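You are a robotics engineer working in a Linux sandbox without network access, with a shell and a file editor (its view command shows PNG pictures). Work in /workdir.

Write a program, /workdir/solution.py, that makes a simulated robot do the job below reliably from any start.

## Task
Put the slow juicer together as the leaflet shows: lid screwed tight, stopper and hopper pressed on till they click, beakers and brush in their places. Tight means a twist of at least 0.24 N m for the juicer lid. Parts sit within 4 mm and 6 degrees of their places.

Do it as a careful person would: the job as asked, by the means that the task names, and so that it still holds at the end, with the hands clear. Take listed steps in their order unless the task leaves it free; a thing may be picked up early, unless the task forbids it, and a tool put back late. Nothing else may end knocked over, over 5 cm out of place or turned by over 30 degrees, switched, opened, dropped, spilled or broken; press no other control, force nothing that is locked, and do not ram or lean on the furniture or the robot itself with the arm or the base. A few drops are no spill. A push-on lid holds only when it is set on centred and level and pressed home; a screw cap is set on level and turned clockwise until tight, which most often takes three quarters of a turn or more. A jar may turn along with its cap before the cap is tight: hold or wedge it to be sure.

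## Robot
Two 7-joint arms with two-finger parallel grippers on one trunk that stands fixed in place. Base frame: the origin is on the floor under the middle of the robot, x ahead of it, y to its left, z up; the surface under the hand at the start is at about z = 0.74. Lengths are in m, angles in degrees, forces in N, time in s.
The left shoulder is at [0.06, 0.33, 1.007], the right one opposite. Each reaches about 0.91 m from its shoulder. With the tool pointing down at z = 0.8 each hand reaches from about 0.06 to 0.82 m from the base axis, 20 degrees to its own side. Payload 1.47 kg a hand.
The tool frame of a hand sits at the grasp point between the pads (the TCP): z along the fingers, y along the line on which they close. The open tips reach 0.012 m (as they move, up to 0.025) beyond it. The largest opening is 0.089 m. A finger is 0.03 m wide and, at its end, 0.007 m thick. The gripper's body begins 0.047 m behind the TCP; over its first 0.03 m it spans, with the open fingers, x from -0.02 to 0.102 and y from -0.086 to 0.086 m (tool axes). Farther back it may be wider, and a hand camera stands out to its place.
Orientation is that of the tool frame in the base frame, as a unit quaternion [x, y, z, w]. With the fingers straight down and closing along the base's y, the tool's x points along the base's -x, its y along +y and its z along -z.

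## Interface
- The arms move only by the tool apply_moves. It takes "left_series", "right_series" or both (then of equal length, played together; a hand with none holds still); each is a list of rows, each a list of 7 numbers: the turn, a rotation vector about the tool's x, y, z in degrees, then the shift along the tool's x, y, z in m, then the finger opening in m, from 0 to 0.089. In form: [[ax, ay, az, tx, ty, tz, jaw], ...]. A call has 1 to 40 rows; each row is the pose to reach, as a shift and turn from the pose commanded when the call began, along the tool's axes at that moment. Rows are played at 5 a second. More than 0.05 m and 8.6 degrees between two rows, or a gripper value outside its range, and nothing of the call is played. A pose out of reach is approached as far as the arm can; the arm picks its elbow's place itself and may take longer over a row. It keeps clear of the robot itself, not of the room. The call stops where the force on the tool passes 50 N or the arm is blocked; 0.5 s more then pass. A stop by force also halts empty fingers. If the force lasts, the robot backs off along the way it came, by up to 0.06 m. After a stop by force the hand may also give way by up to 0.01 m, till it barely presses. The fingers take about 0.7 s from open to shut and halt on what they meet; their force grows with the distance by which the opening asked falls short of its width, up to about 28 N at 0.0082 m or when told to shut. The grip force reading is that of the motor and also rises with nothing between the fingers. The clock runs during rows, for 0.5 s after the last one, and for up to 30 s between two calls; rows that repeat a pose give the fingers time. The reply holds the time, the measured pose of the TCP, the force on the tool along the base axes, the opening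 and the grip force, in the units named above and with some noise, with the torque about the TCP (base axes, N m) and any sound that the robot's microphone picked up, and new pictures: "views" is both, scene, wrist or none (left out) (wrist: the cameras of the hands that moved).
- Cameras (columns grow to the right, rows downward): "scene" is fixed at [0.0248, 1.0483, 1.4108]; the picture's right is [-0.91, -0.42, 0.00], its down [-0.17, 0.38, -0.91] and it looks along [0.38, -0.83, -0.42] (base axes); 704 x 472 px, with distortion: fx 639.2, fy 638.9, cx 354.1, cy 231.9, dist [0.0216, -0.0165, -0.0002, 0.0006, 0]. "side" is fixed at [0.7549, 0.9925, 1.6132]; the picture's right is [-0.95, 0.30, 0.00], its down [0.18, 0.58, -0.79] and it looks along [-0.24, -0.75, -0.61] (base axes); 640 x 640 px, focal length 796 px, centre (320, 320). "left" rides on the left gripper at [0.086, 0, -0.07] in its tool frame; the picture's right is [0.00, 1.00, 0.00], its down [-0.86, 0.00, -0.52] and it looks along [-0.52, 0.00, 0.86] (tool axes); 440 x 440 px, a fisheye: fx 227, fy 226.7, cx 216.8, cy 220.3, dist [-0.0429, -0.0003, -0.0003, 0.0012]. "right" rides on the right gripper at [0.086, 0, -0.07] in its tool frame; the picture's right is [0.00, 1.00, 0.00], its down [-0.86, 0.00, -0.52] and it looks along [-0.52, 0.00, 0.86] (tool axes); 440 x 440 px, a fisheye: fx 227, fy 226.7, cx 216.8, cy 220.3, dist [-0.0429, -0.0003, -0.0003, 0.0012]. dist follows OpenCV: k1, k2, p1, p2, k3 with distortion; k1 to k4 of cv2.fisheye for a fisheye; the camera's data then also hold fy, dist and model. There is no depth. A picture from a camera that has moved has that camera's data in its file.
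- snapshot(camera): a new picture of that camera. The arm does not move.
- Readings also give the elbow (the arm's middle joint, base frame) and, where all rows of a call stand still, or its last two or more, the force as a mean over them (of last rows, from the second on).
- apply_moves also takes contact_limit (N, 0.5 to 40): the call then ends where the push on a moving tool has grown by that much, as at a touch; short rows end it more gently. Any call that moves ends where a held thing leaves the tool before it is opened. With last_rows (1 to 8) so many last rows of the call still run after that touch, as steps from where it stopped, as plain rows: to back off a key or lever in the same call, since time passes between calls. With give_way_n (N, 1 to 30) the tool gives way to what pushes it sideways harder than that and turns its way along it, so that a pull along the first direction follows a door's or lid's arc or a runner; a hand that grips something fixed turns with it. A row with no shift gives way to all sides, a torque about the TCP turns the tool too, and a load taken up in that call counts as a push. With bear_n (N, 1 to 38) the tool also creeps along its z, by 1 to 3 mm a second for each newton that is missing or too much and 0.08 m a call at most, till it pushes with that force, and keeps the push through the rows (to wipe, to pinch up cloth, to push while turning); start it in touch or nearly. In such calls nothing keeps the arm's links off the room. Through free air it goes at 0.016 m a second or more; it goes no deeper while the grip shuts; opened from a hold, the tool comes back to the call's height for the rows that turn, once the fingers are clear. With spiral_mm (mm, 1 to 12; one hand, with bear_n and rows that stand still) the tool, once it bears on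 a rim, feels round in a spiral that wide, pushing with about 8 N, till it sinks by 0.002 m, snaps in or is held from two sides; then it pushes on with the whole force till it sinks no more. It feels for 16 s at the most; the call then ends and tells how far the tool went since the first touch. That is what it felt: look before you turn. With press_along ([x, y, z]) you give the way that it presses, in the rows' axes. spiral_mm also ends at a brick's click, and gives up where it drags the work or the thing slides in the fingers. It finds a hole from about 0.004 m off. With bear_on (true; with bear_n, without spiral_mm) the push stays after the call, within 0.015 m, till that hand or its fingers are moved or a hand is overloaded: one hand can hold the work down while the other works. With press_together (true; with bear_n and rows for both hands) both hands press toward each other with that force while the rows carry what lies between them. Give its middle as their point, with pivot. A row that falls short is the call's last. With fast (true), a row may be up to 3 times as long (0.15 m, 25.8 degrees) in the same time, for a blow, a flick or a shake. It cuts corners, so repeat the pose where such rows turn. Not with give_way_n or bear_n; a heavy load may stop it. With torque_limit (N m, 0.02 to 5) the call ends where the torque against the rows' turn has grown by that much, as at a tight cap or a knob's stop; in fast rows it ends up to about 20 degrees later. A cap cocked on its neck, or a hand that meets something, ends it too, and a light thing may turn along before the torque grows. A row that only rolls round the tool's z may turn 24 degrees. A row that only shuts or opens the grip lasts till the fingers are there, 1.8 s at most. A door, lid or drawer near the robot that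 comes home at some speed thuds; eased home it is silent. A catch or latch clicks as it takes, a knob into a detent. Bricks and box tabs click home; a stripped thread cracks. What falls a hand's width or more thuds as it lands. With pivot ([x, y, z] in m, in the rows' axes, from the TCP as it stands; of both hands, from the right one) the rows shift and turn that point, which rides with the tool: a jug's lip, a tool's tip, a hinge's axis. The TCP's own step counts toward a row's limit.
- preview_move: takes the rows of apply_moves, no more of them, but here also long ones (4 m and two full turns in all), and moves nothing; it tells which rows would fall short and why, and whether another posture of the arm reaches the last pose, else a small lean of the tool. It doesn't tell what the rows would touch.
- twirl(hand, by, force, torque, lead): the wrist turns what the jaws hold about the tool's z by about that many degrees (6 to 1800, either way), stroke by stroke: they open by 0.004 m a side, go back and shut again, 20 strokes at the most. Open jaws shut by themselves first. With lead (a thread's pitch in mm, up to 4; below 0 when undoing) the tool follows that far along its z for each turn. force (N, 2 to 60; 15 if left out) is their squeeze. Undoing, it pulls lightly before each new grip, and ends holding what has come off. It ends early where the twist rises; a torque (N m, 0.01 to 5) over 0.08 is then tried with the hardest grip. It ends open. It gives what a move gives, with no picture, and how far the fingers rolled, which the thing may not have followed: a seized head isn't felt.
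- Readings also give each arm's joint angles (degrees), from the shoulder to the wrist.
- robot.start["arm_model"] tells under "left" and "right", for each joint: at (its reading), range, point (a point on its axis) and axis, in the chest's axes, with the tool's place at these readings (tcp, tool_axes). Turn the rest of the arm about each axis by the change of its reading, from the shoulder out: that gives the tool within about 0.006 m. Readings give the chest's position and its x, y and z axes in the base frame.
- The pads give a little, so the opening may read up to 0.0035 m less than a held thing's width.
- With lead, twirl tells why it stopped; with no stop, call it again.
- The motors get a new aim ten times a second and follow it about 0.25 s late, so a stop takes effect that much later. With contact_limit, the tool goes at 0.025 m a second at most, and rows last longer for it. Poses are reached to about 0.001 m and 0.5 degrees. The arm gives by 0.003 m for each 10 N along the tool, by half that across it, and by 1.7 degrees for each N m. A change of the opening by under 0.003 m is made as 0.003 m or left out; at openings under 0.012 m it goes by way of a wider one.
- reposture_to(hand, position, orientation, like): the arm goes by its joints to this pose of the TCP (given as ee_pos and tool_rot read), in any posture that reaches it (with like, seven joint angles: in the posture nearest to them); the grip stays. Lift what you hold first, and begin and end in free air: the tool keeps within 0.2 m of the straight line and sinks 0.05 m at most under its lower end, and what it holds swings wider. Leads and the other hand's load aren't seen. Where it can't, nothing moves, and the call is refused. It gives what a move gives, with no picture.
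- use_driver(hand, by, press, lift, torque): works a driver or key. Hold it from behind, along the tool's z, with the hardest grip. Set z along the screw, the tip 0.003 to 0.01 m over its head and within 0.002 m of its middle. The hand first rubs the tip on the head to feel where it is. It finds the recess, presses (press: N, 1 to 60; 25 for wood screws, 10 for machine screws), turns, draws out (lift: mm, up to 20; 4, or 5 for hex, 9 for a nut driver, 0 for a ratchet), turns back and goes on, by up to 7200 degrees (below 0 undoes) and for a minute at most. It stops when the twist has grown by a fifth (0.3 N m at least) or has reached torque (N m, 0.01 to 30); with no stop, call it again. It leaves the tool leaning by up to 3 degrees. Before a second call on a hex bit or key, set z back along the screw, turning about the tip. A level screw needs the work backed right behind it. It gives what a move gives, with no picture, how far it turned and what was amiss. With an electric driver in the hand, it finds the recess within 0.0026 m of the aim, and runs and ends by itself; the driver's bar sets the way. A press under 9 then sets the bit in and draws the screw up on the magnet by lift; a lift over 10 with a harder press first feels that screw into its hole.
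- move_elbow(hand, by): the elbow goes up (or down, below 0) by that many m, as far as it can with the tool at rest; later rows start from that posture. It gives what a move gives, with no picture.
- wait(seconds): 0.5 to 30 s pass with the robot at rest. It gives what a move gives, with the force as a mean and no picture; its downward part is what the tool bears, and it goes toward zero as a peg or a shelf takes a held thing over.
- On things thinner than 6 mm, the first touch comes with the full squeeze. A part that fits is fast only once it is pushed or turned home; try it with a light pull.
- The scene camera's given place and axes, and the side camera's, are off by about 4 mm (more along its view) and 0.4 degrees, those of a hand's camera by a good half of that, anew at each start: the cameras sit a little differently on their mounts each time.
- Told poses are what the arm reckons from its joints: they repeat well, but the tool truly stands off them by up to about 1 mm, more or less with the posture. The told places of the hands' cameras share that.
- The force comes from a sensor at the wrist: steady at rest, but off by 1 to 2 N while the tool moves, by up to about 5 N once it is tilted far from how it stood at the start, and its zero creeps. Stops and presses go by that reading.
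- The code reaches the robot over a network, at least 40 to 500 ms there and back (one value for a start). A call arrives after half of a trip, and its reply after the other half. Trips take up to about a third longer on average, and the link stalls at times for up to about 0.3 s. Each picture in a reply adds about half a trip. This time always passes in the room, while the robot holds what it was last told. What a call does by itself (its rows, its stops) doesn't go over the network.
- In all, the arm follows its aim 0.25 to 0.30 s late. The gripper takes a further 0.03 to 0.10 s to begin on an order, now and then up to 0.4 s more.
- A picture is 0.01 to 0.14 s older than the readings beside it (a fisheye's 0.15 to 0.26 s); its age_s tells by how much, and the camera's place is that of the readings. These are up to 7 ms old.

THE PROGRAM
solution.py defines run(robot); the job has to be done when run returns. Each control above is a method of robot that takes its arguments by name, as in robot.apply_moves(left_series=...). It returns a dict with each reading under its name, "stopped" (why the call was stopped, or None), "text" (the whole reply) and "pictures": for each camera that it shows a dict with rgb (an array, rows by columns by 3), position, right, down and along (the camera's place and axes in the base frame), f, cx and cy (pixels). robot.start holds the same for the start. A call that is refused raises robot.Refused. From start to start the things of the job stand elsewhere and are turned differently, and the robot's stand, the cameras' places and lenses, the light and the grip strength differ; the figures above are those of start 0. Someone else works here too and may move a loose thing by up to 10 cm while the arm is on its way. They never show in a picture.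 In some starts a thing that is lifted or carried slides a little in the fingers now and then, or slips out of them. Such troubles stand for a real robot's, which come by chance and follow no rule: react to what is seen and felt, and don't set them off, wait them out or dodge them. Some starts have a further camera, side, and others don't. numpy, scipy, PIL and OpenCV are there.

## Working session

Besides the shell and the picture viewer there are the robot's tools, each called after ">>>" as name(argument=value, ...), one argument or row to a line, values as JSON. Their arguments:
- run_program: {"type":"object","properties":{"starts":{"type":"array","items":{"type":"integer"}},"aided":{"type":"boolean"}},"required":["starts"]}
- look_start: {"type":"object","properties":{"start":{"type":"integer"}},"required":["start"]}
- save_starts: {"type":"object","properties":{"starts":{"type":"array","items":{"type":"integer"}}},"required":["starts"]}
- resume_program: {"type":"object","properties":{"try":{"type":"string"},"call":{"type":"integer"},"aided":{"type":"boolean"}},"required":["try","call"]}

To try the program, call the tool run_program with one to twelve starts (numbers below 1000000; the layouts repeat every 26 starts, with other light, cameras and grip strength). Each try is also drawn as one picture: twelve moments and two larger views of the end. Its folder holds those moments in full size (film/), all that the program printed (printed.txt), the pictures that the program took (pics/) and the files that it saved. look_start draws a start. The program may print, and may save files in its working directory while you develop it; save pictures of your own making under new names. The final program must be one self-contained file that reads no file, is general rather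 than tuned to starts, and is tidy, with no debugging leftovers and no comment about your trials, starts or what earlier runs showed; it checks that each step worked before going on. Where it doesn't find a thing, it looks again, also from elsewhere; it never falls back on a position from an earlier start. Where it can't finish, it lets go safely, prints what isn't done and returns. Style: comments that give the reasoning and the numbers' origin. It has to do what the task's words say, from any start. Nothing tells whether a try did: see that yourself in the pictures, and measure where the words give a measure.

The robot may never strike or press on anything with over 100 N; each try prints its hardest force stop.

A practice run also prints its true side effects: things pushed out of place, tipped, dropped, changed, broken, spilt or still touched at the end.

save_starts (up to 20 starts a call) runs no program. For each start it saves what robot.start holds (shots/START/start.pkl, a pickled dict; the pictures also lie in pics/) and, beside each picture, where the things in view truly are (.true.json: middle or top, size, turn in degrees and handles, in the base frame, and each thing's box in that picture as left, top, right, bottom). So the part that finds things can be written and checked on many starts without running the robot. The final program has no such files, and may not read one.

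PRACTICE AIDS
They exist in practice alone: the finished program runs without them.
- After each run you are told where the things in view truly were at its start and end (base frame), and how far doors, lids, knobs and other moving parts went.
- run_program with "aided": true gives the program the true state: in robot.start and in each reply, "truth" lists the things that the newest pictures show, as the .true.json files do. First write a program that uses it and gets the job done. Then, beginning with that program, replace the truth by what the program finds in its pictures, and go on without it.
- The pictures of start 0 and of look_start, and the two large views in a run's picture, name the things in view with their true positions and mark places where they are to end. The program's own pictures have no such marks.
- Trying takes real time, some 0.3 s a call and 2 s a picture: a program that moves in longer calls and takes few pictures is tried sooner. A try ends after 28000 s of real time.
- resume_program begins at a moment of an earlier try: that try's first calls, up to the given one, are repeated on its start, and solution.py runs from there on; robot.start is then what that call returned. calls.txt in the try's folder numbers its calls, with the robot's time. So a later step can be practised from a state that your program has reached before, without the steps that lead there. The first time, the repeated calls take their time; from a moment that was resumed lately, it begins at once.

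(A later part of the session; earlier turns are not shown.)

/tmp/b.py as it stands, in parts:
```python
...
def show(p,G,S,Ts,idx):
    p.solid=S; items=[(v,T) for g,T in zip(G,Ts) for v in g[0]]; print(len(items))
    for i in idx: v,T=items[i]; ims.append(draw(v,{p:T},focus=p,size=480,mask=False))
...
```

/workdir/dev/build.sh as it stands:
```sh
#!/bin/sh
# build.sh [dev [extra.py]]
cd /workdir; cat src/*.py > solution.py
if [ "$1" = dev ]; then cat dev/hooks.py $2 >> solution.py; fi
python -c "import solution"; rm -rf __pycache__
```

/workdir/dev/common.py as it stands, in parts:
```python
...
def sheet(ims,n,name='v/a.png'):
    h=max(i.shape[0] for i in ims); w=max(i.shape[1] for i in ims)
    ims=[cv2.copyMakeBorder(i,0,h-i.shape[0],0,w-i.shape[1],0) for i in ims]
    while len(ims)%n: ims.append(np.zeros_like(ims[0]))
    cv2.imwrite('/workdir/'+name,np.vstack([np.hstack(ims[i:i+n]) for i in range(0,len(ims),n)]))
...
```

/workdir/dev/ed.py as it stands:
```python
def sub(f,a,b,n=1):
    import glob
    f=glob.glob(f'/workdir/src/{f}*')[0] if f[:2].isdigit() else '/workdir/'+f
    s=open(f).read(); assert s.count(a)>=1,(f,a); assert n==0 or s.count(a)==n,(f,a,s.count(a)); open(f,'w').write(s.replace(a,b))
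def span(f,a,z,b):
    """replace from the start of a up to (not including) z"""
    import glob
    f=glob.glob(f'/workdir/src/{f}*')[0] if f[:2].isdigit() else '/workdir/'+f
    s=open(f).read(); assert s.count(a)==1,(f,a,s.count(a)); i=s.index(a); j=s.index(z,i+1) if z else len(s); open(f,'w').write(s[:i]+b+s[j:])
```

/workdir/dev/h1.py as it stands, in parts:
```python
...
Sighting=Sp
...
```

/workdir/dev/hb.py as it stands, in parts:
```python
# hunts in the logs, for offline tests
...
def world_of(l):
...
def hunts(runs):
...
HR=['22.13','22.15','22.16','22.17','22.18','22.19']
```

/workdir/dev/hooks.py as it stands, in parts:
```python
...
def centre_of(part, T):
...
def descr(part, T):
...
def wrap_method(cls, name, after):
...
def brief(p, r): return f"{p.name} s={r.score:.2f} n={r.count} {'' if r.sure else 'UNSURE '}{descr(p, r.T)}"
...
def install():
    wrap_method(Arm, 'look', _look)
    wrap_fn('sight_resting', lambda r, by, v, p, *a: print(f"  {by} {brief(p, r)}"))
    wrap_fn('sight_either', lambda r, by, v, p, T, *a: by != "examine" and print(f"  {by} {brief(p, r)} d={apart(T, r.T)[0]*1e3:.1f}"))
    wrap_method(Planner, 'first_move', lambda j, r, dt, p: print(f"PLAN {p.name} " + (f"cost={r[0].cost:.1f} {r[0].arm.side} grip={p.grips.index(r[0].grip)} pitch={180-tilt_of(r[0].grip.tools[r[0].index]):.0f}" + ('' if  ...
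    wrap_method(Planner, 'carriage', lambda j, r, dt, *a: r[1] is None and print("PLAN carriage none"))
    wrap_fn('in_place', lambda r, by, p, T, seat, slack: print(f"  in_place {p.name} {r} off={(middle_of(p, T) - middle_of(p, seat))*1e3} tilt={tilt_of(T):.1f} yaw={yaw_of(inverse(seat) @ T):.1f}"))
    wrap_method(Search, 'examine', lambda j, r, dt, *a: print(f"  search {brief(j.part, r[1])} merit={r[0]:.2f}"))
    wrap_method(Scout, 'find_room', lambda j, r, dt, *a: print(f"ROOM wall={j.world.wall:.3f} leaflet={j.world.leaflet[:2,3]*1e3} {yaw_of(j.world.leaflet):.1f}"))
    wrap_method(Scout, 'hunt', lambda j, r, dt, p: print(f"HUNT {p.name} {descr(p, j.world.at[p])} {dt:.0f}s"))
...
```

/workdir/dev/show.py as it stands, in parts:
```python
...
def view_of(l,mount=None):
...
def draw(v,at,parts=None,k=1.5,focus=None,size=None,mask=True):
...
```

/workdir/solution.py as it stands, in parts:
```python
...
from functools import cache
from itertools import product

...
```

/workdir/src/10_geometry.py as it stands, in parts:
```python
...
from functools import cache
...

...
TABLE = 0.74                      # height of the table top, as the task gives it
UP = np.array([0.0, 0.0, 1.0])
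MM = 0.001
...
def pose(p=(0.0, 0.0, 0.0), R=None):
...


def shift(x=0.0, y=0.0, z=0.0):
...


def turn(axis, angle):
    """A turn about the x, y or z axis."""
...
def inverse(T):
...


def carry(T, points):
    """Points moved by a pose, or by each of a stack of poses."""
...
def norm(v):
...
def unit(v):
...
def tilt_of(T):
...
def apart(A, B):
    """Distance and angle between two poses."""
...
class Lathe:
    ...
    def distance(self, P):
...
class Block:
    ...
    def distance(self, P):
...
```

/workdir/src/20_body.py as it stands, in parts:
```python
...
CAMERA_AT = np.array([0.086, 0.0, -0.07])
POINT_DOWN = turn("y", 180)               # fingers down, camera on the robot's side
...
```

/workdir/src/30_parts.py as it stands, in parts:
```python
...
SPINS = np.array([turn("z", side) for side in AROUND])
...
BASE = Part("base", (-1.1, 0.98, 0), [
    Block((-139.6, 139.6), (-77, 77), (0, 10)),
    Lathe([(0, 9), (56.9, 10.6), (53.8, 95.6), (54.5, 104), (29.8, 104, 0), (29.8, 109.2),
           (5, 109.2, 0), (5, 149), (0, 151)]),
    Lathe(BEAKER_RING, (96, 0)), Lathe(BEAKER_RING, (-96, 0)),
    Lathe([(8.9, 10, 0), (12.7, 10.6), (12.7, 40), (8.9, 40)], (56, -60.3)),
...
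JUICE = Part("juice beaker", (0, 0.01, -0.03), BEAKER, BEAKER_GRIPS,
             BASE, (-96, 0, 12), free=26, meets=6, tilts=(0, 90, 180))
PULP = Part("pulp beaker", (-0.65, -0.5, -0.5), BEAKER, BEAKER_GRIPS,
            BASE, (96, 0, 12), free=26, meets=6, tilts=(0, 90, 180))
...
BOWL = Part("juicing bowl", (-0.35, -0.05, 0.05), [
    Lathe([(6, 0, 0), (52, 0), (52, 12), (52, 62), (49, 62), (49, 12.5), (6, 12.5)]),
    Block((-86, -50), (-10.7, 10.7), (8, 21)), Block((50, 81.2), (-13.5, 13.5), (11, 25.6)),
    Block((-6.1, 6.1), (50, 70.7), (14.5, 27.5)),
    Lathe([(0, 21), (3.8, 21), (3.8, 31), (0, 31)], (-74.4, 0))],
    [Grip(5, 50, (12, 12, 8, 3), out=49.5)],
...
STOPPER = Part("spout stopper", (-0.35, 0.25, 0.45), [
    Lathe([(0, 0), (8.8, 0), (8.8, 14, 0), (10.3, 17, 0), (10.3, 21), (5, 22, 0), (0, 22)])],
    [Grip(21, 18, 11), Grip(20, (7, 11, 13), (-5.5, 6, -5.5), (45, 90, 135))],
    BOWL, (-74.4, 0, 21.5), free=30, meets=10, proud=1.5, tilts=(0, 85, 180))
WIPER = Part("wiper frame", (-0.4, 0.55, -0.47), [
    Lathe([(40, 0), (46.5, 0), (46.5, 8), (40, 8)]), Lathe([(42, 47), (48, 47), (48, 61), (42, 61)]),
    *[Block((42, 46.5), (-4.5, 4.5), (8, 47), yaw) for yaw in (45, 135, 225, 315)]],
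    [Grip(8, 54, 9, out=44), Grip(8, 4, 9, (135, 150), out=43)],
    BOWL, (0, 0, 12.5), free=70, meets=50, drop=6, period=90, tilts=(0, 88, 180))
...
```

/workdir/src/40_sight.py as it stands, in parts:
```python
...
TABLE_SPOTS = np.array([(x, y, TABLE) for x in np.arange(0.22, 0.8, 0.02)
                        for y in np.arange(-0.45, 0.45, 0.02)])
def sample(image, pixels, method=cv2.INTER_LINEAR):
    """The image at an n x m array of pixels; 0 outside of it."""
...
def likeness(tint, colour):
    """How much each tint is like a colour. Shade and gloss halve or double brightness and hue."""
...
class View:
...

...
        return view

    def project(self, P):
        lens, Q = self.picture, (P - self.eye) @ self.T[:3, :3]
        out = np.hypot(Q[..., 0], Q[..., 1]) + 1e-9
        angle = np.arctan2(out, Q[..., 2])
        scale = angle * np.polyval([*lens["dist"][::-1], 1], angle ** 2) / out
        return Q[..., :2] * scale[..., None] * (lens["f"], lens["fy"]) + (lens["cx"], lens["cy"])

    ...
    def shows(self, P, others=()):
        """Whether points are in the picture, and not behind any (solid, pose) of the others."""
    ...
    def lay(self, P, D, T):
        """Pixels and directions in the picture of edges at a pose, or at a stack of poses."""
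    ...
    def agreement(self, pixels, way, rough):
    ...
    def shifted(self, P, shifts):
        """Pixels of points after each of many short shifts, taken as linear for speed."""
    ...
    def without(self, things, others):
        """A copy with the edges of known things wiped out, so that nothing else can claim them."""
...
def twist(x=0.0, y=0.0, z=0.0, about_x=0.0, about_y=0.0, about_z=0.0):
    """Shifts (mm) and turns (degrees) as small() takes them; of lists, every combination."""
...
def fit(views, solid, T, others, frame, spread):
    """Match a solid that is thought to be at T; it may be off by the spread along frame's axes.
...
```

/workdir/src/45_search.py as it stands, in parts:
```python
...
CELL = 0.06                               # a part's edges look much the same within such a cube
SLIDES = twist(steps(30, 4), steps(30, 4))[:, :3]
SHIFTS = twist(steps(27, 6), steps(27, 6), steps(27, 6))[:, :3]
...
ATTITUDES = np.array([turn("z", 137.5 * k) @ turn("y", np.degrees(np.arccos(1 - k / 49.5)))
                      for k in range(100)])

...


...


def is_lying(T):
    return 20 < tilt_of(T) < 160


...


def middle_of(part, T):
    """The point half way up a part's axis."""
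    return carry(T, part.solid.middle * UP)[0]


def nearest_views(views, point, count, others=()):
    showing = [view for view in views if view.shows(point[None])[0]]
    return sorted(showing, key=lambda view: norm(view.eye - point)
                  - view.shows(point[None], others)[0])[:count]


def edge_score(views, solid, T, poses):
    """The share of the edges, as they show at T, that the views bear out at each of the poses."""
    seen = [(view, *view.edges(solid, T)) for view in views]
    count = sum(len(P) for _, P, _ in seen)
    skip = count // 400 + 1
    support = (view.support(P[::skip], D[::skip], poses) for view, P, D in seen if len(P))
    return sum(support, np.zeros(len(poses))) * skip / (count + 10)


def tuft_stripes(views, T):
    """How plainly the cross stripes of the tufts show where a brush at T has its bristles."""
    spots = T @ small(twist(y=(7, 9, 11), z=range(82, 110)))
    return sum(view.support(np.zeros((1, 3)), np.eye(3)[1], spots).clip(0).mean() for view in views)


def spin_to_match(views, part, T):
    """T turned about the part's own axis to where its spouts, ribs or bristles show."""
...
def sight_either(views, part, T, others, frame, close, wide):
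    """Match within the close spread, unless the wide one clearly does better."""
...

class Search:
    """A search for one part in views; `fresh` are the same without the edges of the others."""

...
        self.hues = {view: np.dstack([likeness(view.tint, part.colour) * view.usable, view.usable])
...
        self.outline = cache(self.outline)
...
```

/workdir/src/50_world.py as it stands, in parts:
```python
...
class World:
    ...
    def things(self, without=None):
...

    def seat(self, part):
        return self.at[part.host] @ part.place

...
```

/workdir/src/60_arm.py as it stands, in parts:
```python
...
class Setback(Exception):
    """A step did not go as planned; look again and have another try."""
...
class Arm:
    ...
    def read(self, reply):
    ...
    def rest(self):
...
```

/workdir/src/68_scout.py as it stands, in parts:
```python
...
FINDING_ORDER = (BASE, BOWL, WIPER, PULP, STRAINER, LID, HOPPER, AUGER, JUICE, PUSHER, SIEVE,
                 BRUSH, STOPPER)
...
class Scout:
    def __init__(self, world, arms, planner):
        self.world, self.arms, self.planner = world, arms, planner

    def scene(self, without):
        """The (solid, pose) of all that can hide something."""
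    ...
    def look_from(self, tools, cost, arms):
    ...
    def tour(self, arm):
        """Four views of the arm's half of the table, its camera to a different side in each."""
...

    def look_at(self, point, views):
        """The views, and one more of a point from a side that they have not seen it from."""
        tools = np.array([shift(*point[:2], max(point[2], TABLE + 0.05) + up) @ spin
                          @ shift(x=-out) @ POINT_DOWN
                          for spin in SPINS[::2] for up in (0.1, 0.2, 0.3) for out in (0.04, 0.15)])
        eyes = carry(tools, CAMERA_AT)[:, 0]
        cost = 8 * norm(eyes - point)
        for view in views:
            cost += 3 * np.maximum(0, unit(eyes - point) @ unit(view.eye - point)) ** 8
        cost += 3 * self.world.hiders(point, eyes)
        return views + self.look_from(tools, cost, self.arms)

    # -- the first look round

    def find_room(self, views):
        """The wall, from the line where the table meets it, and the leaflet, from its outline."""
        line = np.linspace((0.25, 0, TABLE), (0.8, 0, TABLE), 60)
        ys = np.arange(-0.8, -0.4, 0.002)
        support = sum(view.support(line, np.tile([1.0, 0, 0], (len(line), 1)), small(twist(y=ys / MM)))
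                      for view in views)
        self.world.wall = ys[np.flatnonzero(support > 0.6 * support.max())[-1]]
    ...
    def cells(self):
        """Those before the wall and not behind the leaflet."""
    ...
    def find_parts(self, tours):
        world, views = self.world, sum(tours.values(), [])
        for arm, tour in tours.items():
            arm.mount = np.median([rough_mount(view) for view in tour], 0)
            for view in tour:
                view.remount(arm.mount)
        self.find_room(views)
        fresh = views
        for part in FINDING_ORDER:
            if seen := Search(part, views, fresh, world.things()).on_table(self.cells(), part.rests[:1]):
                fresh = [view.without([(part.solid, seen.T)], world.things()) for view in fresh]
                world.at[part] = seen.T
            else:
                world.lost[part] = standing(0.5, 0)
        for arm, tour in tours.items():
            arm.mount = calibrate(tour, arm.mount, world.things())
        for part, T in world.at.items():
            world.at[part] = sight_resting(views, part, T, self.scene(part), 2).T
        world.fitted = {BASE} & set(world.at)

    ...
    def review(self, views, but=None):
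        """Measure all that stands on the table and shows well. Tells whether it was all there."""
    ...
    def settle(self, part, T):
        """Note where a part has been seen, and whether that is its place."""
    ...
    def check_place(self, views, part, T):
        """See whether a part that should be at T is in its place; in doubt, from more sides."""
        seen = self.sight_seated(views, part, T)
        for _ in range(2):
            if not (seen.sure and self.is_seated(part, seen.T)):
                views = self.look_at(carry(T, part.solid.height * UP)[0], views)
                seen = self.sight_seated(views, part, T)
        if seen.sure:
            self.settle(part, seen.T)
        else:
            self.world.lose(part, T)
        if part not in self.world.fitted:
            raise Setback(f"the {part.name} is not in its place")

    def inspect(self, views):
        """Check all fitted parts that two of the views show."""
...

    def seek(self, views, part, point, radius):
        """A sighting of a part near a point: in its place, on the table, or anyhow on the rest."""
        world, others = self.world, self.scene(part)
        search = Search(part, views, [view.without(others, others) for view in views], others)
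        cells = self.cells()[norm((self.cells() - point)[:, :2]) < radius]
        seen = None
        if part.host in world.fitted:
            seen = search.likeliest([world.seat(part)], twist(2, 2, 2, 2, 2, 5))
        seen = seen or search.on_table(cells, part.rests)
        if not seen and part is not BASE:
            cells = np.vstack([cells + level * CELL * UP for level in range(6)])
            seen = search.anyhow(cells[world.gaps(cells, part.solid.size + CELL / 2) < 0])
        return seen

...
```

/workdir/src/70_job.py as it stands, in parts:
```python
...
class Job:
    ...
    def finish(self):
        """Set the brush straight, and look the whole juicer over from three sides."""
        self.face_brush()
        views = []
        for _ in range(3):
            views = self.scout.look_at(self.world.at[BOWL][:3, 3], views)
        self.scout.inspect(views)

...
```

```bash
cd /workdir && cp -r src /tmp/src_bak_022 && cat > /tmp/e1.py <<'EOF'
exec(open('/workdir/dev/ed.py').read())
sub('40','''    def project(self, P):
        lens, Q''','''    def from_tool(self, tool):
        """The same camera with the hand elsewhere, to tell what it would show from there."""
        view = copy(self)
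        view.T = tool @ inverse(self.tool) @ self.T
        view.eye = view.T[:3, 3]
        return view

    def project(self, P):
        lens, Q''')
span('45','class Search:',None,'''Find = namedtuple("Find", "merit T")


class Search:
    """A search for one part in views; `fresh` are the same without the edges of the others."""

    def __init__(self, part, views, others, fresh=None):
        self.part, self.views, self.others = part, views, others
        self.fresh = fresh or [view.without(others, others) for view in views]
        self.hues = {view: np.dstack([likeness(view.tint, part.colour) * view.usable, view.usable])
                     for view in self.fresh}
        self.outline = cache(self.outline)

    def outline(self, distance, tilt):
        """Some 60 points of the body's edges as they show from so many cm and degrees off its axis."""
        body = self.part.body
        P, D = body.edges(body.middle * UP + turn("y", tilt)[:3, 2] * distance / 100, 3 * MM)
        return P[::len(P) // 70 + 1], D[::len(P) // 70 + 1]

    def shade(self, views, T, shifts):
        """How much of the part's colour shows where it would be after each of the shifts."""
        hue, seen = sum(sample(self.hues[view], view.shifted(carry(T, self.part.spots), shifts)).sum(1)
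                        for view in views).T
        return hue / (seen + 5)

    def guess(self, views, T, shifts):
        """The best of the shifts from T, by a quick look at outline and colour."""
        support, count = np.zeros(len(shifts)), 10
        for view in views:
            x, y, z = carry(inverse(T), view.eye)[0] - self.part.body.middle * UP
            P, D = self.outline(5 * round(norm([x, y, z]) * 20), 4 * round(np.degrees(np.arctan2(np.hypot(x, y), z)) / 4))
            if not len(P):                            # the camera would be inside it
                continue
            facing = T @ turn("z", np.degrees(np.arctan2(y, x)))
            pixels = view.shifted(carry(facing, P), shifts)
            support += view.agreement(pixels, np.float32(view.lay(P, D, facing)[1]), shifts is SHIFTS)
            count = count + sample(view.usable, pixels).sum(1)
        best = np.argsort(-support / count)[:20]
        merit = (support / count)[best] + 0.2 * self.shade(views, T, shifts[best])
        return Find(merit.max(), pose(shifts[best[merit.argmax()]]) @ T)

    def promise(self, cells):
        """How many unexplained edges in the part's colour the second worst view has at each cell."""
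        amounts = []
        for view in self.fresh:
            edges = cv2.blur(norm(view.rough_flow) * cv2.dilate(self.hues[view][..., 0], None), (9, 9))
            pixels = view.project(cells[:, None] + SHIFTS[::7])
            amounts.append(np.where(view.shows(cells, self.others), sample(edges, pixels).max(1), np.nan))
        amounts = np.sort(amounts, 0)
        return np.nan_to_num(np.fmax(amounts[0], amounts[min(1, len(amounts) - 1)]))

    def can_rest(self, solid, T, slack):
        """Whether a solid at T is in nothing else, and is borne on all sides of its middle."""
        P = carry(T, solid.points)
        gaps = np.min([P[:, 2] - TABLE] + [other.distance(carry(inverse(at), P))
                                           for other, at in self.others], 0)
        reaches = (P[gaps < slack] - middle_of(self.part, T)) @ SPINS[:, :3, 0].T
        return np.mean(gaps < -1 * MM) < 0.15 and reaches.max(0, initial=-1).min() > -2 * slack

    def examine(self, T, close):
        """A close match near T, and its merit. The part may lean on something."""
        part, near = self.part, nearest_views(self.views, middle_of(self.part, T), 5)
        for _ in range(2 if part.period else 1):
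            T = spin_to_match(near, part, T)
            T = Sighting(near, part, T, self.others, pose(middle_of(part, T)), close).T
        wide = close if part is BASE else twist(4, 4, 7, 7, 7, 4)
        seen = sight_either(near, part, T, self.others, pose(middle_of(part, T)), close / 2, wide)
        fresh = nearest_views(self.fresh, middle_of(part, seen.T), 5)
        if not (fresh and seen.sure and self.can_rest(part.solid, seen.T, 6 * MM)):
            return Find(0, seen.T)
        # Most of its edges have to be its own, and some of its colour should show.
        own = fit(fresh, part.solid, seen.T, self.others, seen.T, twist(0.1))[1]
        shade = np.concatenate([view.shade(part, seen.T, self.others) for view in fresh] + [[0]]).mean()
        self.last = seen, own, shade
        return Find((own > 0.3) * (seen.score + own + 0.5 * shade), seen.T)

    def best(self, cells, poses, shifts, close):
        """The likeliest find at one of the poses, shifted to one of the cells."""
        promise, guesses = self.promise(cells), []
        for k in np.argsort(-promise)[:40]:
            near = nearest_views(self.fresh, cells[k], 4, self.others)
            if near and promise[k] >= 0.3 * promise.max():
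                guesses += [self.guess(near, pose(cells[k]) @ T, shifts) for T in poses]
        guesses.sort(key=lambda guess: -guess.merit)
        guesses = list(islice((guess for guess in guesses[:400]
                               if self.can_rest(self.part.body, guess.T, 12 * MM)), 8))
        return likeliest(self.examine(T, close) for merit, T in guesses if merit > 0.75 * guesses[0].merit)

    def on_table(self, cells, rests):
        """cells: their middles, all at one height."""
        return self.best(cells, shift(z=-cells[0, 2]) @ any_way_round(rests), SLIDES, twist(4, 4, about_z=5))

    def level(self, cells):
        """The part may lie on or in something as it would on the table."""
        poses = [pose(-middle_of(self.part, T)) @ T for T in any_way_round(self.part.rests)]
        return self.best(cells, poses, SHIFTS, twist(4, 4, 4, about_z=5))

    def anyhow(self, cells):
        """The part may lean on something, at any angle."""
        poses = ATTITUDES @ shift(z=-self.part.solid.middle[2])
        return self.best(cells, poses, SHIFTS, twist(4, 4, 4, 7, 7, 7))
''')
sub('45','''Find = namedtuple("Find", "merit T")


''','')
sub('45','''def is_lying(T):
    return 20 < tilt_of(T) < 160
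''','''Find = namedtuple("Find", "merit T")


def likeliest(finds):
    return max(finds, key=lambda find: find.merit, default=Find(0, None))


def is_lying(T):
    return 20 < tilt_of(T) < 160


def any_way_round(rests):
    return np.array([spin @ rest for rest in rests for spin in (SPINS if is_lying(rest) else SPINS[:1])])
''')
sub('10','from itertools import product','from itertools import islice, product')
EOF
python /tmp/e1.py; cat dev/sv.py; cat dev/sb.py; cat dev/h1.py
```

```text
# sv.py RUN.START ... : the survey, offline
exec(open('/workdir/dev/show.py').read())
class A: held=None
def survey(run):
    L=load(run)[:8]; tr=[t for l in L for t in l['truth']]; w=World(); arms={s:A() for s in ('left','right')}; sc=Scout(w,list(arms.values()),None); t0=time.time(); EX.clear()
    sc.find_parts({a:[view_of(l,np.zeros(6)) for l in L if l['side']==s] for s,a in arms.items()}); out=[]
    for p in FINDING_ORDER:
        t=true_of(p,tr); err=lambda T:norm(centre_of(p,T)-t['centre'])*1e3
        good=max([m for q,m,s in EX if q is p and err(s.T)<8],default=0); bad=max([m for q,m,s in EX if q is p and err(s.T)>=8],default=0)
        out.append(f"{p.name.split()[0 if 'beaker' in p.name else -1][:4]} {good:.2f}"+(f"({bad:.2f})" if bad else '')+(f" e{err(w.at[p]):.1f}"+(f" y{wrap(yaw_of(w.at[p])-t['yaw'],p.period):.0f}" if p.period and p is not BRUSH else '')+(f" TILT{tilt_of(w.at[p]):.0f}" if abs(tilt_of(w.at[p])-t['tilt'])>1.5 else '') if p in w.at else ' MISSED'))
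    print(run,'; '.join(out),*[a.mount[:3]*1e3 for a in arms.values()],f'{time.time()-t0:.0f}s',flush=True)
EX=[]; wrap_method(Search,'examine',lambda j,r,dt,*a:EX.append((j.part,*r)))
for run in sys.argv[1:]: survey(run)
# sb.py PART RUN.START ... : the survey's search for one part, with the others at their true places
exec(open('/workdir/dev/show.py').read())
class A: held=None
part=[p for n,p in ALL.items() if sys.argv[1] in n][0]
wrap_method(Search,'examine',lambda j,r,dt,T,*a:r[0] and print(f"   {brief(j.part,r[1])} merit={r[0]:.2f}"))
ims=[]
if len(sys.argv)<0: wrap_fn('tuft_stripes',lambda r,*a: print(' %.2f'%r,end=''))
for run in sys.argv[2:]:
    L=load(run)[:8]; tr=STATE['truth']=[t for l in L for t in l['truth']]; w=World(); sc=Scout(w,[],None); EX=[]
    views=[]
    for s in ('left','right'):
        vs=[view_of(l,np.zeros(6)) for l in L if l['side']==s]; m=np.median([rough_mount(v) for v in vs],0); [v.remount(m) for v in vs]; views+=vs
    sc.find_room(views)
    for p in FINDING_ORDER[:FINDING_ORDER.index(part)]: w.at[p]=true_pose(p,true_of(p,tr))
    fresh=[v.without(w.things(),w.things()) for v in views]; print(run)
    seen=Search(part,views,fresh,w.things()).on_table(sc.cells(),part.rests[:1])
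    ims+=[draw(v,{part:seen.T},focus=part,size=220,mask=False) for v in nearest_views(views,seen.T[:3,3],4)]
sheet(ims,4)
# h1.py RUN.START.. : first in-hand look after each lift: nominal error, near and far fits
exec(open('/workdir/dev/show.py').read())
class A: pass
rows=[]; S=[]
class Sp(Sighting):
    def __init__(s,*a): super().__init__(*a); S.append(s)
Sighting=Sp
for run in sys.argv[1:]:
    L=load(run)
    for i,l in enumerate(L):
        if l['held'] and not L[i-1]['held'] and l['file']:
            p=ALL[l['held']]; t=true_of(p,l['truth'])
            if not t: continue
            w=World(); w.at={ALL[n]:T for n,T in l['at'].items()}; a=A(); a.held=p; a.grip=p.grips[l.get('grip') or 0]; a.T=l['tool']; a.hold=l['hold']; T0=a.T@a.hold
            S.clear(); Scout(w,[a],None).see_held(a,view_of(l)); e=lambda T:f"{(centre_of(p,T)-t['centre'])*1e3}{tilt_of(T):.0f}".replace('[ ','[').replace('  ',' ')
            rows.append((p.name,f"{run}:{i} t{t['tilt']} nom{e(T0)} near {S[0].score:.2f}{e(S[0].T)} far {S[2].score:.2f}"+(e(S[2].T)+' FAR' if S[2].score>S[0].score else '')))
for n in sorted({r[0] for r in rows}):
    print(n)
    for r in rows:
        if r[0]==n: print('  ',r[1].replace('  ',' '))
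```

```bash
cd /workdir && cat > /tmp/e2.py <<'EOF'
exec(open('/workdir/dev/ed.py').read())
span('68','    def look_at(self, point, views):','    # -- the first look round','''    def look_at(self, spots, views, weights=None):
        """The views, and the one that adds most to what they show of some spots."""
        (x, y, z), things = np.average(spots, 0, weights), self.scene(None)
        tools = np.array([shift(x, y, max(z, TABLE + 0.05) + up) @ spin @ shift(x=-out) @ POINT_DOWN
                          for spin in SPINS[::2] for up in (0.1, 0.2, 0.3) for out in (-0.04, 0.04, 0.15)])
        sights = carry(tools, CAMERA_AT) - spots
        worth = np.array([self.camera.from_tool(tool).shows(spots, things) for tool in tools])
        worth = worth / np.maximum(norm(sights), 0.2)
        for view in views:                            # a spot seen before gains only from a new side
            alike = np.sum(unit(sights) * unit(view.eye - spots), -1).clip(0) ** 8
            worth *= 1 - view.shows(spots, things) * (0.3 + 0.7 * alike)
        return views + self.look_from(tools, -8 * np.log(np.average(worth, 1, weights) + 1e-3), self.arms)

''')
sub('68','''        self.world, self.arms, self.planner = world, arms, planner
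''','''        self.world, self.arms, self.planner = world, arms, planner
        self.camera = None                # any view with open fingers, to foresee others by
''')
sub('68','''        self.find_room(views)
        fresh = views
        for part in FINDING_ORDER:
            if seen := Search(part, views, fresh, world.things()).on_table(self.cells(), part.rests[:1]):
                fresh = [view.without([(part.solid, seen.T)], world.things()) for view in fresh]
                world.at[part] = seen.T
''','''        self.find_room(views)
        self.camera, fresh = views[0], views
        for part in FINDING_ORDER:
            merit, T = Search(part, views, world.things(), fresh).on_table(self.cells(), part.rests[:1])
            if merit > PLAIN:
                fresh = [view.without([(part.solid, T)], world.things()) for view in fresh]
                world.at[part] = T
''')
sub('68','''                views = self.look_at(carry(T, part.solid.height * UP)[0], views)
''','''                views = self.look_at(carry(T, part.spots), views)
''')
sub('70','''            views = self.scout.look_at(self.world.at[BOWL][:3, 3], views)
''','''            views = self.scout.look_at(self.world.spots(), views)
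''')
sub('50','''    def seat(self, part):''','''    def spots(self):
        return np.vstack([carry(T, part.spots) for part, T in self.at.items()] + [np.zeros((0, 3))])

    def seat(self, part):''')
sub('45','''Find = namedtuple("Find", "merit T")
''','''Find = namedtuple("Find", "merit T")
PLAIN = 1.0                               # a part that is there has a merit of 1.1 to 2.2
''')
span('68','    def seek(self, views, part, point, radius):',None,'''    def look_about(self, point, radius, views):
        """The views, and one more of the table round a point and of all that stands there."""
        spots = np.vstack([TABLE_SPOTS[::2], self.world.spots()]) + 0.012 * UP
        off = norm((spots - point)[:, :2]) / radius
        near = np.argsort(off)[:max(40, np.sum(off < 1))]
        return self.look_at(spots[near], views, np.exp(-2 * off[near]))

    def glimpses(self, views, part, point, radius):
        """What may be the part: where it was or belongs, on the table, or anyhow on the rest."""
        world, search = self.world, Search(part, views, self.scene(part))
        cells = self.cells()[norm((self.cells() - point)[:, :2]) < radius]
        haunts = [world.lost[part]] + [world.seat(part) for host in {part.host} & world.fitted]
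        yield from sorted([search.on_table(cells, part.rests), *map(search.near, haunts)],
                          key=lambda find: -find.merit)
        if part is not BASE:
            upper = np.vstack([cells + level * CELL * UP for level in range(1, 6)])
            borne = KDTree(world.spots()).query(upper)[0] < part.solid.size + CELL / 2
            yield search.anyhow(np.vstack([cells, upper[borne]]))

    def make_sure(self, views, part, T):
        """Where a part glimpsed at T is, if the last two views bear it out on their own."""
        search = Search(part, views, self.scene(part))
        merit, T = search.closely(T)
        alone = Search(part, views[-2:], search.others, search.fresh[-2:])
        return T if merit > PLAIN and alone.near(T).merit > PLAIN else None

    def hunt(self, part):
        """Look for a lost part in ever wider circles. In falling it may have moved others."""
        point, views, in_vain = middle_of(part, self.world.lost[part]), [], []
        for radius, looks in ((0.15, 3), (0.35, 3), (2.0, 0)):
            for _ in range(looks):
                views = self.look_about(point, radius, views)
            if not looks:
                views = [view for arm in self.arms for view in self.tour(arm)]
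            self.review(views)
            for merit, T in self.glimpses(views, part, point, radius) if views else ():
                if merit > 0.8 * PLAIN and all(apart(T, other)[0] > 0.01 for other in in_vain):
                    spots = carry(T, part.spots)
                    views = self.look_at(spots, self.look_at(spots, views))
                    if (sure := self.make_sure(views, part, T)) is not None:
                        self.settle(part, sure)
                        return self.inspect(views)
                    in_vain.append(T)
        self.world.missing.add(part)
        raise Setback(f"the {part.name} is nowhere to be seen")
''')
sub('45','''    def best(self, cells, poses, shifts, close):''','''    def near(self, T):
        return self.examine(T, twist(2, 2, 2, 2, 2, 5))

    def best(self, cells, poses, shifts, close):''')
open('/workdir/src/45_search.py','a').write('''
    def closely(self, T):
        """The best account of a part that seems to be at T. Freer poses gain more by chance."""
        cell = middle_of(self.part, T)[None]
        finds = [self.on_table(cell, self.part.rests), self.level(cell), self.near(T), self.anyhow(cell)]
        self.finds = finds
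        return max(zip(finds, (0, 0.04, 0.08, 0.12)), key=lambda pair: pair[0].merit - pair[1])[0]
''')
sub('dev/hooks.py','''    wrap_method(Search, 'examine', lambda j, r, dt, *a: print(f"  search {brief(j.part, r[1])} merit={r[0]:.2f}"))''',
'''    wrap_method(Search, 'examine', lambda j, r, dt, *a: r.merit and print(f"  search {sys._getframe(2).f_code.co_name} {brief(j.part, j.last[0])} own={j.last[1]:.2f} shade={j.last[2]:.2f} merit={r.merit:.2f}"))
    wrap_method(Search, 'closely', lambda j, r, dt, T: print(f"CLOSELY {j.part.name} from {descr(j.part, T)} merits={[round(float(f.merit), 2) for f in j.finds]} {dt:.0f}s"))
    wrap_method(Scout, 'make_sure', lambda j, r, dt, v, p, T: r is None and print(f"VAIN {p.name} {descr(p, T)}"))''')
EOF
python /tmp/e2.py && dev/build.sh dev && cat > dev/hb1.py <<'EOF'
# hb1.py [k/n] [ids..] : glimpses on the old hunts' first views
exec(open('/workdir/dev/hb.py').read())
k,n=map(int,sys.argv[1].split('/'))
def short(p,f,t):
    if not f.merit: return '-'
    return f"{f.merit:.2f}:e{norm(centre_of(p,f.T)-t['centre'])*1e3:.0f}t{tilt_of(f.T):.0f}"
for h in hunts(HR)[k::n]:
    if sys.argv[2:] and h['id'] not in sys.argv[2:]: continue
    p,t=h['part'],h['t']; l=h['ls'][0]; w=world_of(l); sc=Scout(w,[],None); views=[view_of(m) for m in h['ls'][:3]]; t0=time.time(); o=[]
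    for i,f in enumerate(sc.glimpses(views,p,middle_of(p,h['lost']),0.25)):
        o.append(short(p,f,t))
        if f.merit>1 and norm(centre_of(p,f.T)-t['centre'])<0.01: break
    t1=time.time(); s=Search(p,views,sc.scene(p)); s.closely(pose(np.array(t['centre'])-p.solid.middle*UP))
    print(h['id'],p.name[-7:],f"t{t['tilt']} z{t['centre'][2]*1e3-740:.0f} |",*o,f"{t1-t0:.0f}s |",*[short(p,f,t) for f in s.finds],f"{time.time()-t1:.0f}s",flush=True)
EOF
export OMP_NUM_THREADS=1; (timeout 560 python dev/hb1.py 0/2 > /tmp/a.txt 2>&1 & timeout 560 python dev/hb1.py 1/2 > /tmp/b.txt 2>&1; wait); cat /tmp/a.txt /tmp/b.txt | sort -V
```

```text
22.13#61  beaker t77 z35 | 1.72:e1t77 5s | 1.72:e1t77 1.72:e1t77 - 1.74:e1t104 10s
22.13#125 m sieve t65 z36 | - - - 1.04:e284t134 23s | 1.32:e1t66 1.32:e1t64 - 1.31:e1t66 14s
22.13#184 ng bowl t35 z159 | - - - - 28s | - - - - 0s
22.15#43  beaker t18 z41 | 1.54:e2t19 7s | 1.55:e2t19 1.55:e2t19 1.56:e3t17 1.58:e2t19 14s
22.15#55 g brush t90 z8 | 1.68:e2t89 7s | 1.66:e2t90 - - 1.66:e2t89 7s
22.15#197  beaker t0 z35 | 1.84:e1t0 3s | 1.84:e1t0 1.82:e2t180 1.86:e1t2 1.88:e1t3 5s
22.15#240 m sieve t0 z95 | 1.62:e2t0 7s | - 1.67:e2t0 1.66:e2t0 1.70:e2t0 9s
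22.15#366 ng bowl t6 z36 | 1.53:e2t6 9s | 1.53:e2t6 1.39:e21t7 1.57:e2t6 1.58:e2t6 21s
22.15#409 stopper t85 z10 | 1.48:e1t85 2s | 1.48:e1t85 1.08:e8t85 - 1.39:e7t47 8s
22.15#491 r frame t38 z184 | - - - - 18s | - - - - 0s
22.15#510 m sieve t65 z25 | 1.25:e5t64 6s | 1.25:e1t64 1.19:e10t64 - 1.23:e1t65 8s
22.15#555 er cone t0 z153 | - - - - 17s | - - - - 0s
22.15#590 auger t0 z163 | - - - - 19s | - - - - 0s
22.15#694 r frame t0 z148 | - - - 28s | - - - - 7s
22.15#745 ng bowl t0 z136 | - - - - 47s | - - - - 20s
22.16#43  beaker t90 z29 | 1.69:e0t90 5s | 1.69:e1t90 1.72:e1t90 - 1.75:e1t91 9s
22.16#121  beaker t90 z29 | 1.82:e0t90 5s | 1.82:e0t90 1.83:e1t90 - 1.84:e1t90 11s
22.16#190 ng bowl t0 z31 | 1.61:e1t0 7s | 1.61:e1t0 1.61:e1t0 1.61:e1t0 1.61:e1t0 15s
22.16#235 stopper t0 z23 | 1.53:e1t3 2s | - 1.53:e1t0 1.58:e1t2 1.41:e6t144 7s
22.16#295 r frame t180 z30 | 1.85:e1t180 6s | 1.85:e1t180 - 1.49:e3t7 1.85:e1t179 12s
22.16#358 er cone t0 z35 | 1.74:e2t0 4s | 1.72:e1t0 1.72:e2t0 1.74:e2t0 1.74:e2t0 5s
22.16#396 auger t0 z42 | 1.36:e0t0 5s | 1.39:e1t0 1.40:e1t0 1.36:e1t0 1.39:e1t0 13s
22.16#506  pusher t0 z258 | 0.95:e352t100 - - 1.60:e363t136 12s | - - - - 0s
22.17#45  beaker t0 z47 | 1.82:e1t0 5s | 1.76:e1t1 1.82:e2t180 1.81:e1t1 1.86:e2t179 8s
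22.17#90 m sieve t0 z25 | 1.86:e1t1 8s | 1.81:e1t1 1.86:e1t0 1.86:e1t1 1.89:e1t0 15s
22.17#156 stopper t86 z22 | - - - 1.31:e10t140 6s | - 1.37:e1t85 - 1.35:e1t87 6s
22.18#42  beaker t0 z35 | 1.63:e2t0 4s | 1.63:e2t0 1.63:e2t0 1.63:e2t1 1.62:e2t1 5s
22.18#190 r frame t106 z39 | - - - - 15s | 1.76:e3t106 1.74:e2t106 - 1.78:e3t107 27s
22.18#284 auger t0 z163 | - - - 1.03:e297t37 24s | - - - - 0s
22.18#345 cer lid t119 z41 | 1.47:e1t119 5s | 1.47:e1t119 1.48:e1t119 - 1.49:e1t119 13s
22.18#429 g brush t90 z11 | 1.55:e3t90 8s | 1.56:e3t90 1.55:e3t90 - 1.73:e1t88 7s
22.19#81 m sieve t0 z77 | 1.51:e3t0 7s | - 1.48:e3t0 1.48:e3t0 1.52:e3t0 9s
22.19#105 ng bowl t3 z34 | 1.62:e2t4 6s | 1.62:e2t4 1.62:e2t4 1.66:e2t4 1.67:e2t4 18s
22.19#181 r frame t32 z180 | - - - - 18s | - - - - 0s
22.19#276 cer lid t0 z47 | 1.66:e1t0 4s | 1.66:e1t0 1.66:e1t0 1.66:e1t0 1.66:e1t0 5s
22.19#329  hopper t0 z21 | 1.91:e2t0 4s | 1.91:e2t0 1.93:e3t0 1.94:e3t0 1.95:e2t0 5s
22.19#350  hopper t0 z21 | 1.96:e2t0 4s | 1.96:e2t0 1.96:e2t0 1.97:e2t0 2.00:e2t0 7s
22.19#404  pusher t83 z21 | 1.26:e6t83 5s | 1.22:e5t83 1.25:e10t83 - 1.20:e10t80 15s
22.19#431  pusher t83 z22 | 1.15:e1t83 6s | 1.15:e2t83 1.22:e3t83 - 1.22:e3t82 8s
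22.19#510 g brush t66 z32 | - - - 1.18:e25t88 16s | - - - 1.10:e3t65 9s
```

```bash
cd /workdir && cat > /tmp/f1.py <<'EOF'
exec(open('/workdir/dev/hb.py').read())
ims=[]
for h in hunts(HR+['20.3','21.7','21.12']):
    p,t=h['part'],h['t']
    l=h['ls'][0]; w=world_of(l); sc=Scout(w,[],None)
    if h['id']=='22.16#506':
        views=[view_of(m) for m in h['ls'][:3]]; f=list(sc.glimpses(views,p,middle_of(p,h['lost']),0.25))[-1]; print(middle_of(p,f.T))
        ims+=[draw(v,{**w.at,p:f.T},[p],k=1,mask=False) for v in views]
    if h['id']=='22.13#125':
        views=[view_of(m) for m in h['ls'][:3]]; s=Search(p,views,sc.scene(p)); f=s.closely(pose(np.array(t['centre'])-p.solid.middle*UP)); ims+=[draw(v,{**w.at,p:f.T},[p],k=1,mask=False) for v in views]
        c=sc.cells(); c=c[norm((c-t['centre'])[:,:2])<.25]; pr=s.promise(c); k=np.argmin(norm(c-t['centre'])); print('promise',pr[k],pr.max(),np.sum(pr>pr[k]),[v.shows(c[k:k+1],s.others) for v in views])
    if p not in (JUICE,PULP,STOPPER,WIPER) or t['centre'][2]>0.85: continue
    views=[view_of(m) for m in h['ls'][:3]]; s=Search(p,views,sc.scene(p)); f=s.closely(pose(np.array(t['centre'])-p.solid.middle*UP)); o=[]
    if not f.merit: continue
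    for T in (f.T,f.T@shift(z=p.solid.height)@turn('x',180)):
        g=s.near(T); seen,own,sh=s.last; o.append(f"t{tilt_of(g.T):.0f} m={g.merit:.2f} s={seen.score:.2f} own={own:.2f} n={seen.count} ev={(seen.score-.25)*seen.count:.0f}")
    print(h['id'],p.name,t['tilt'],' | '.join(o),flush=True)
sheet(ims,3)
EOF
export OMP_NUM_THREADS=1; timeout 560 python /tmp/f1.py
```

```text
22.13#61 pulp beaker 77 t77 m=1.77 s=0.80 own=0.72 n=365 ev=200 | t104 m=1.74 s=0.79 own=0.73 n=287 ev=154
promise 0.09240988 0.6999058 46 [array([ True]), array([False]), array([False])]
22.15#43 juice beaker 18 t19 m=1.62 s=0.72 own=0.57 n=365 ev=172 | t161 m=1.51 s=0.67 own=0.54 n=268 ev=113
22.15#197 pulp beaker 0 t2 m=1.85 s=0.83 own=0.80 n=331 ev=191 | t177 m=1.81 s=0.82 own=0.79 n=234 ev=132
22.15#409 spout stopper 85 t85 m=1.48 s=0.58 own=0.58 n=100 ev=33 | t97 m=1.29 s=0.50 own=0.49 n=119 ev=29
22.16#43 juice beaker 90 t91 m=1.75 s=0.71 own=0.71 n=270 ev=125 | t90 m=1.57 s=0.64 own=0.64 n=366 ev=144
22.16#121 pulp beaker 90 t90 m=1.83 s=0.80 own=0.76 n=382 ev=209 | t91 m=1.75 s=0.76 own=0.72 n=339 ev=174
22.16#235 spout stopper 0 t3 m=1.61 s=0.70 own=0.57 n=81 ev=36 | t178 m=1.16 s=0.47 own=0.35 n=79 ev=18
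22.16#295 wiper frame 180 t180 m=1.85 s=0.77 own=0.74 n=1256 ev=656 | t7 m=1.50 s=0.63 own=0.61 n=1254 ev=475
[ 0.8 -0.2  0.8]
22.17#45 juice beaker 0 t179 m=1.81 s=0.90 own=0.59 n=202 ev=132 | t0 m=1.82 s=0.88 own=0.60 n=282 ev=177
22.17#156 spout stopper 86 t85 m=1.36 s=0.59 own=0.49 n=85 ev=29 | t96 m=1.31 s=0.60 own=0.43 n=88 ev=30
22.18#42 juice beaker 0 t1 m=1.62 s=0.72 own=0.60 n=384 ev=179 | t179 m=1.53 s=0.65 own=0.56 n=287 ev=114
22.18#190 wiper frame 106 t107 m=1.80 s=0.74 own=0.72 n=812 ev=398 | t71 m=1.59 s=0.69 own=0.67 n=810 ev=353
20.3#127 spout stopper 85 t83 m=1.88 s=0.77 own=0.76 n=136 ev=70 | t98 m=1.55 s=0.62 own=0.62 n=124 ev=46
20.3#191 wiper frame 0 t0 m=1.87 s=0.80 own=0.80 n=1143 ev=630 | t179 m=0.00 s=0.80 own=0.80 n=1143 ev=630
21.7#184 spout stopper 85 t84 m=1.39 s=0.52 own=0.52 n=99 ev=27 | t95 m=1.22 s=0.44 own=0.43 n=100 ev=19
21.12#61 pulp beaker 9 t9 m=1.70 s=0.79 own=0.59 n=349 ev=189 | t172 m=1.60 s=0.79 own=0.57 n=256 ev=139
```

View /workdir/v/a.png

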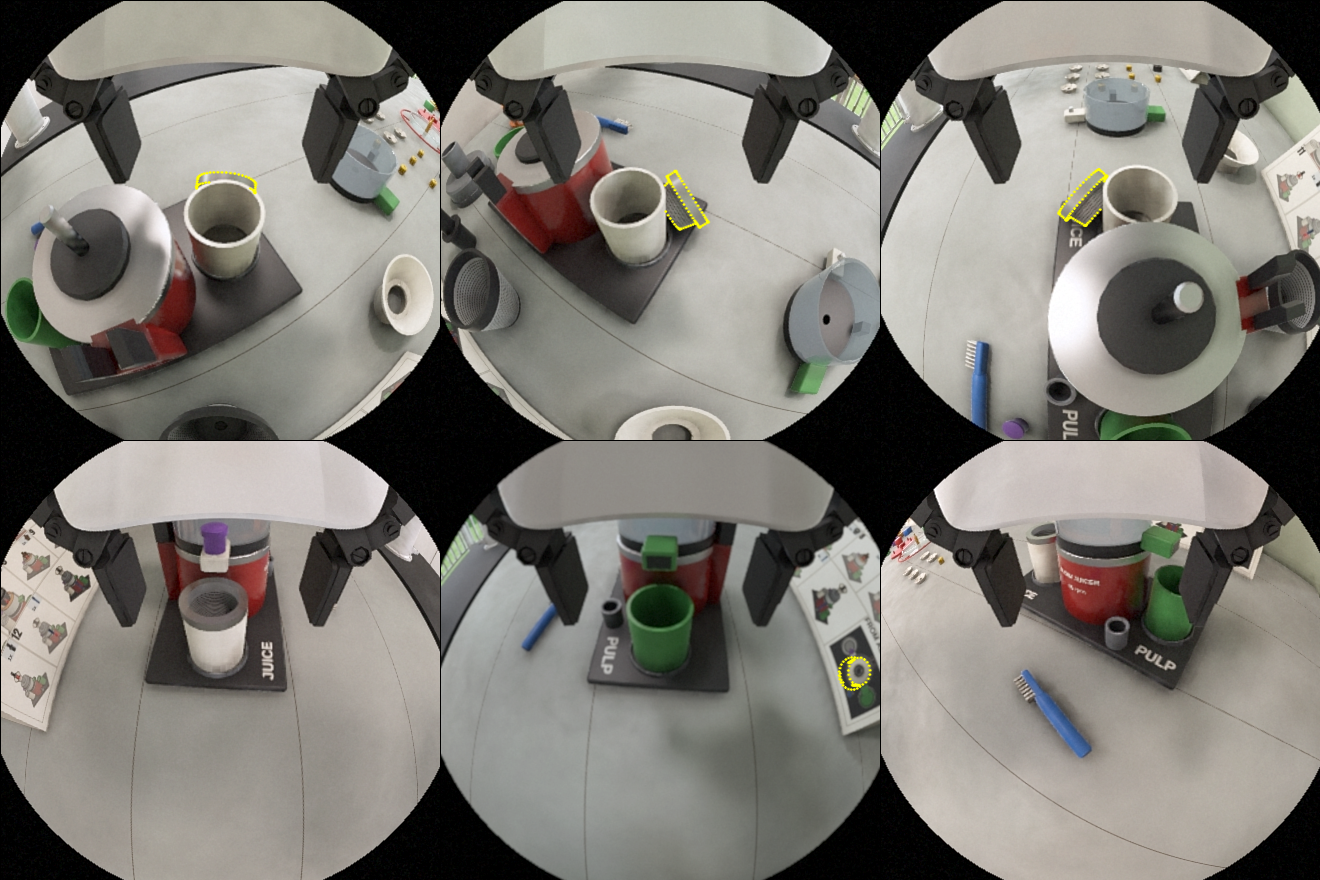

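```bash
cd /workdir && cat > /tmp/f2.py <<'EOF'
exec(open('/workdir/dev/hb.py').read())
ims=[]
for h in hunts(HR+['21.7']):
    p,t=h['part'],h['t']
    if h['id'] not in ('22.16#43','22.17#156','22.15#409'): continue
    l=h['ls'][0]; w=world_of(l); sc=Scout(w,[],None)
    views=[view_of(m) for m in h['ls'][:3]]; s=Search(p,views,sc.scene(p)); f=s.closely(pose(np.array(t['centre'])-p.solid.middle*UP)); o=[]
    ims+=[draw(v,{**w.at,p:f.T},[],focus=p,size=200,mask=False) for v in views]
    ims+=[draw(v,{**w.at,p:f.T},[p],focus=p,size=200,mask=False) for v in views]
sheet(ims,6)
EOF
export OMP_NUM_THREADS=1; timeout 560 python /tmp/f2.py
```

```text
(no output)
```

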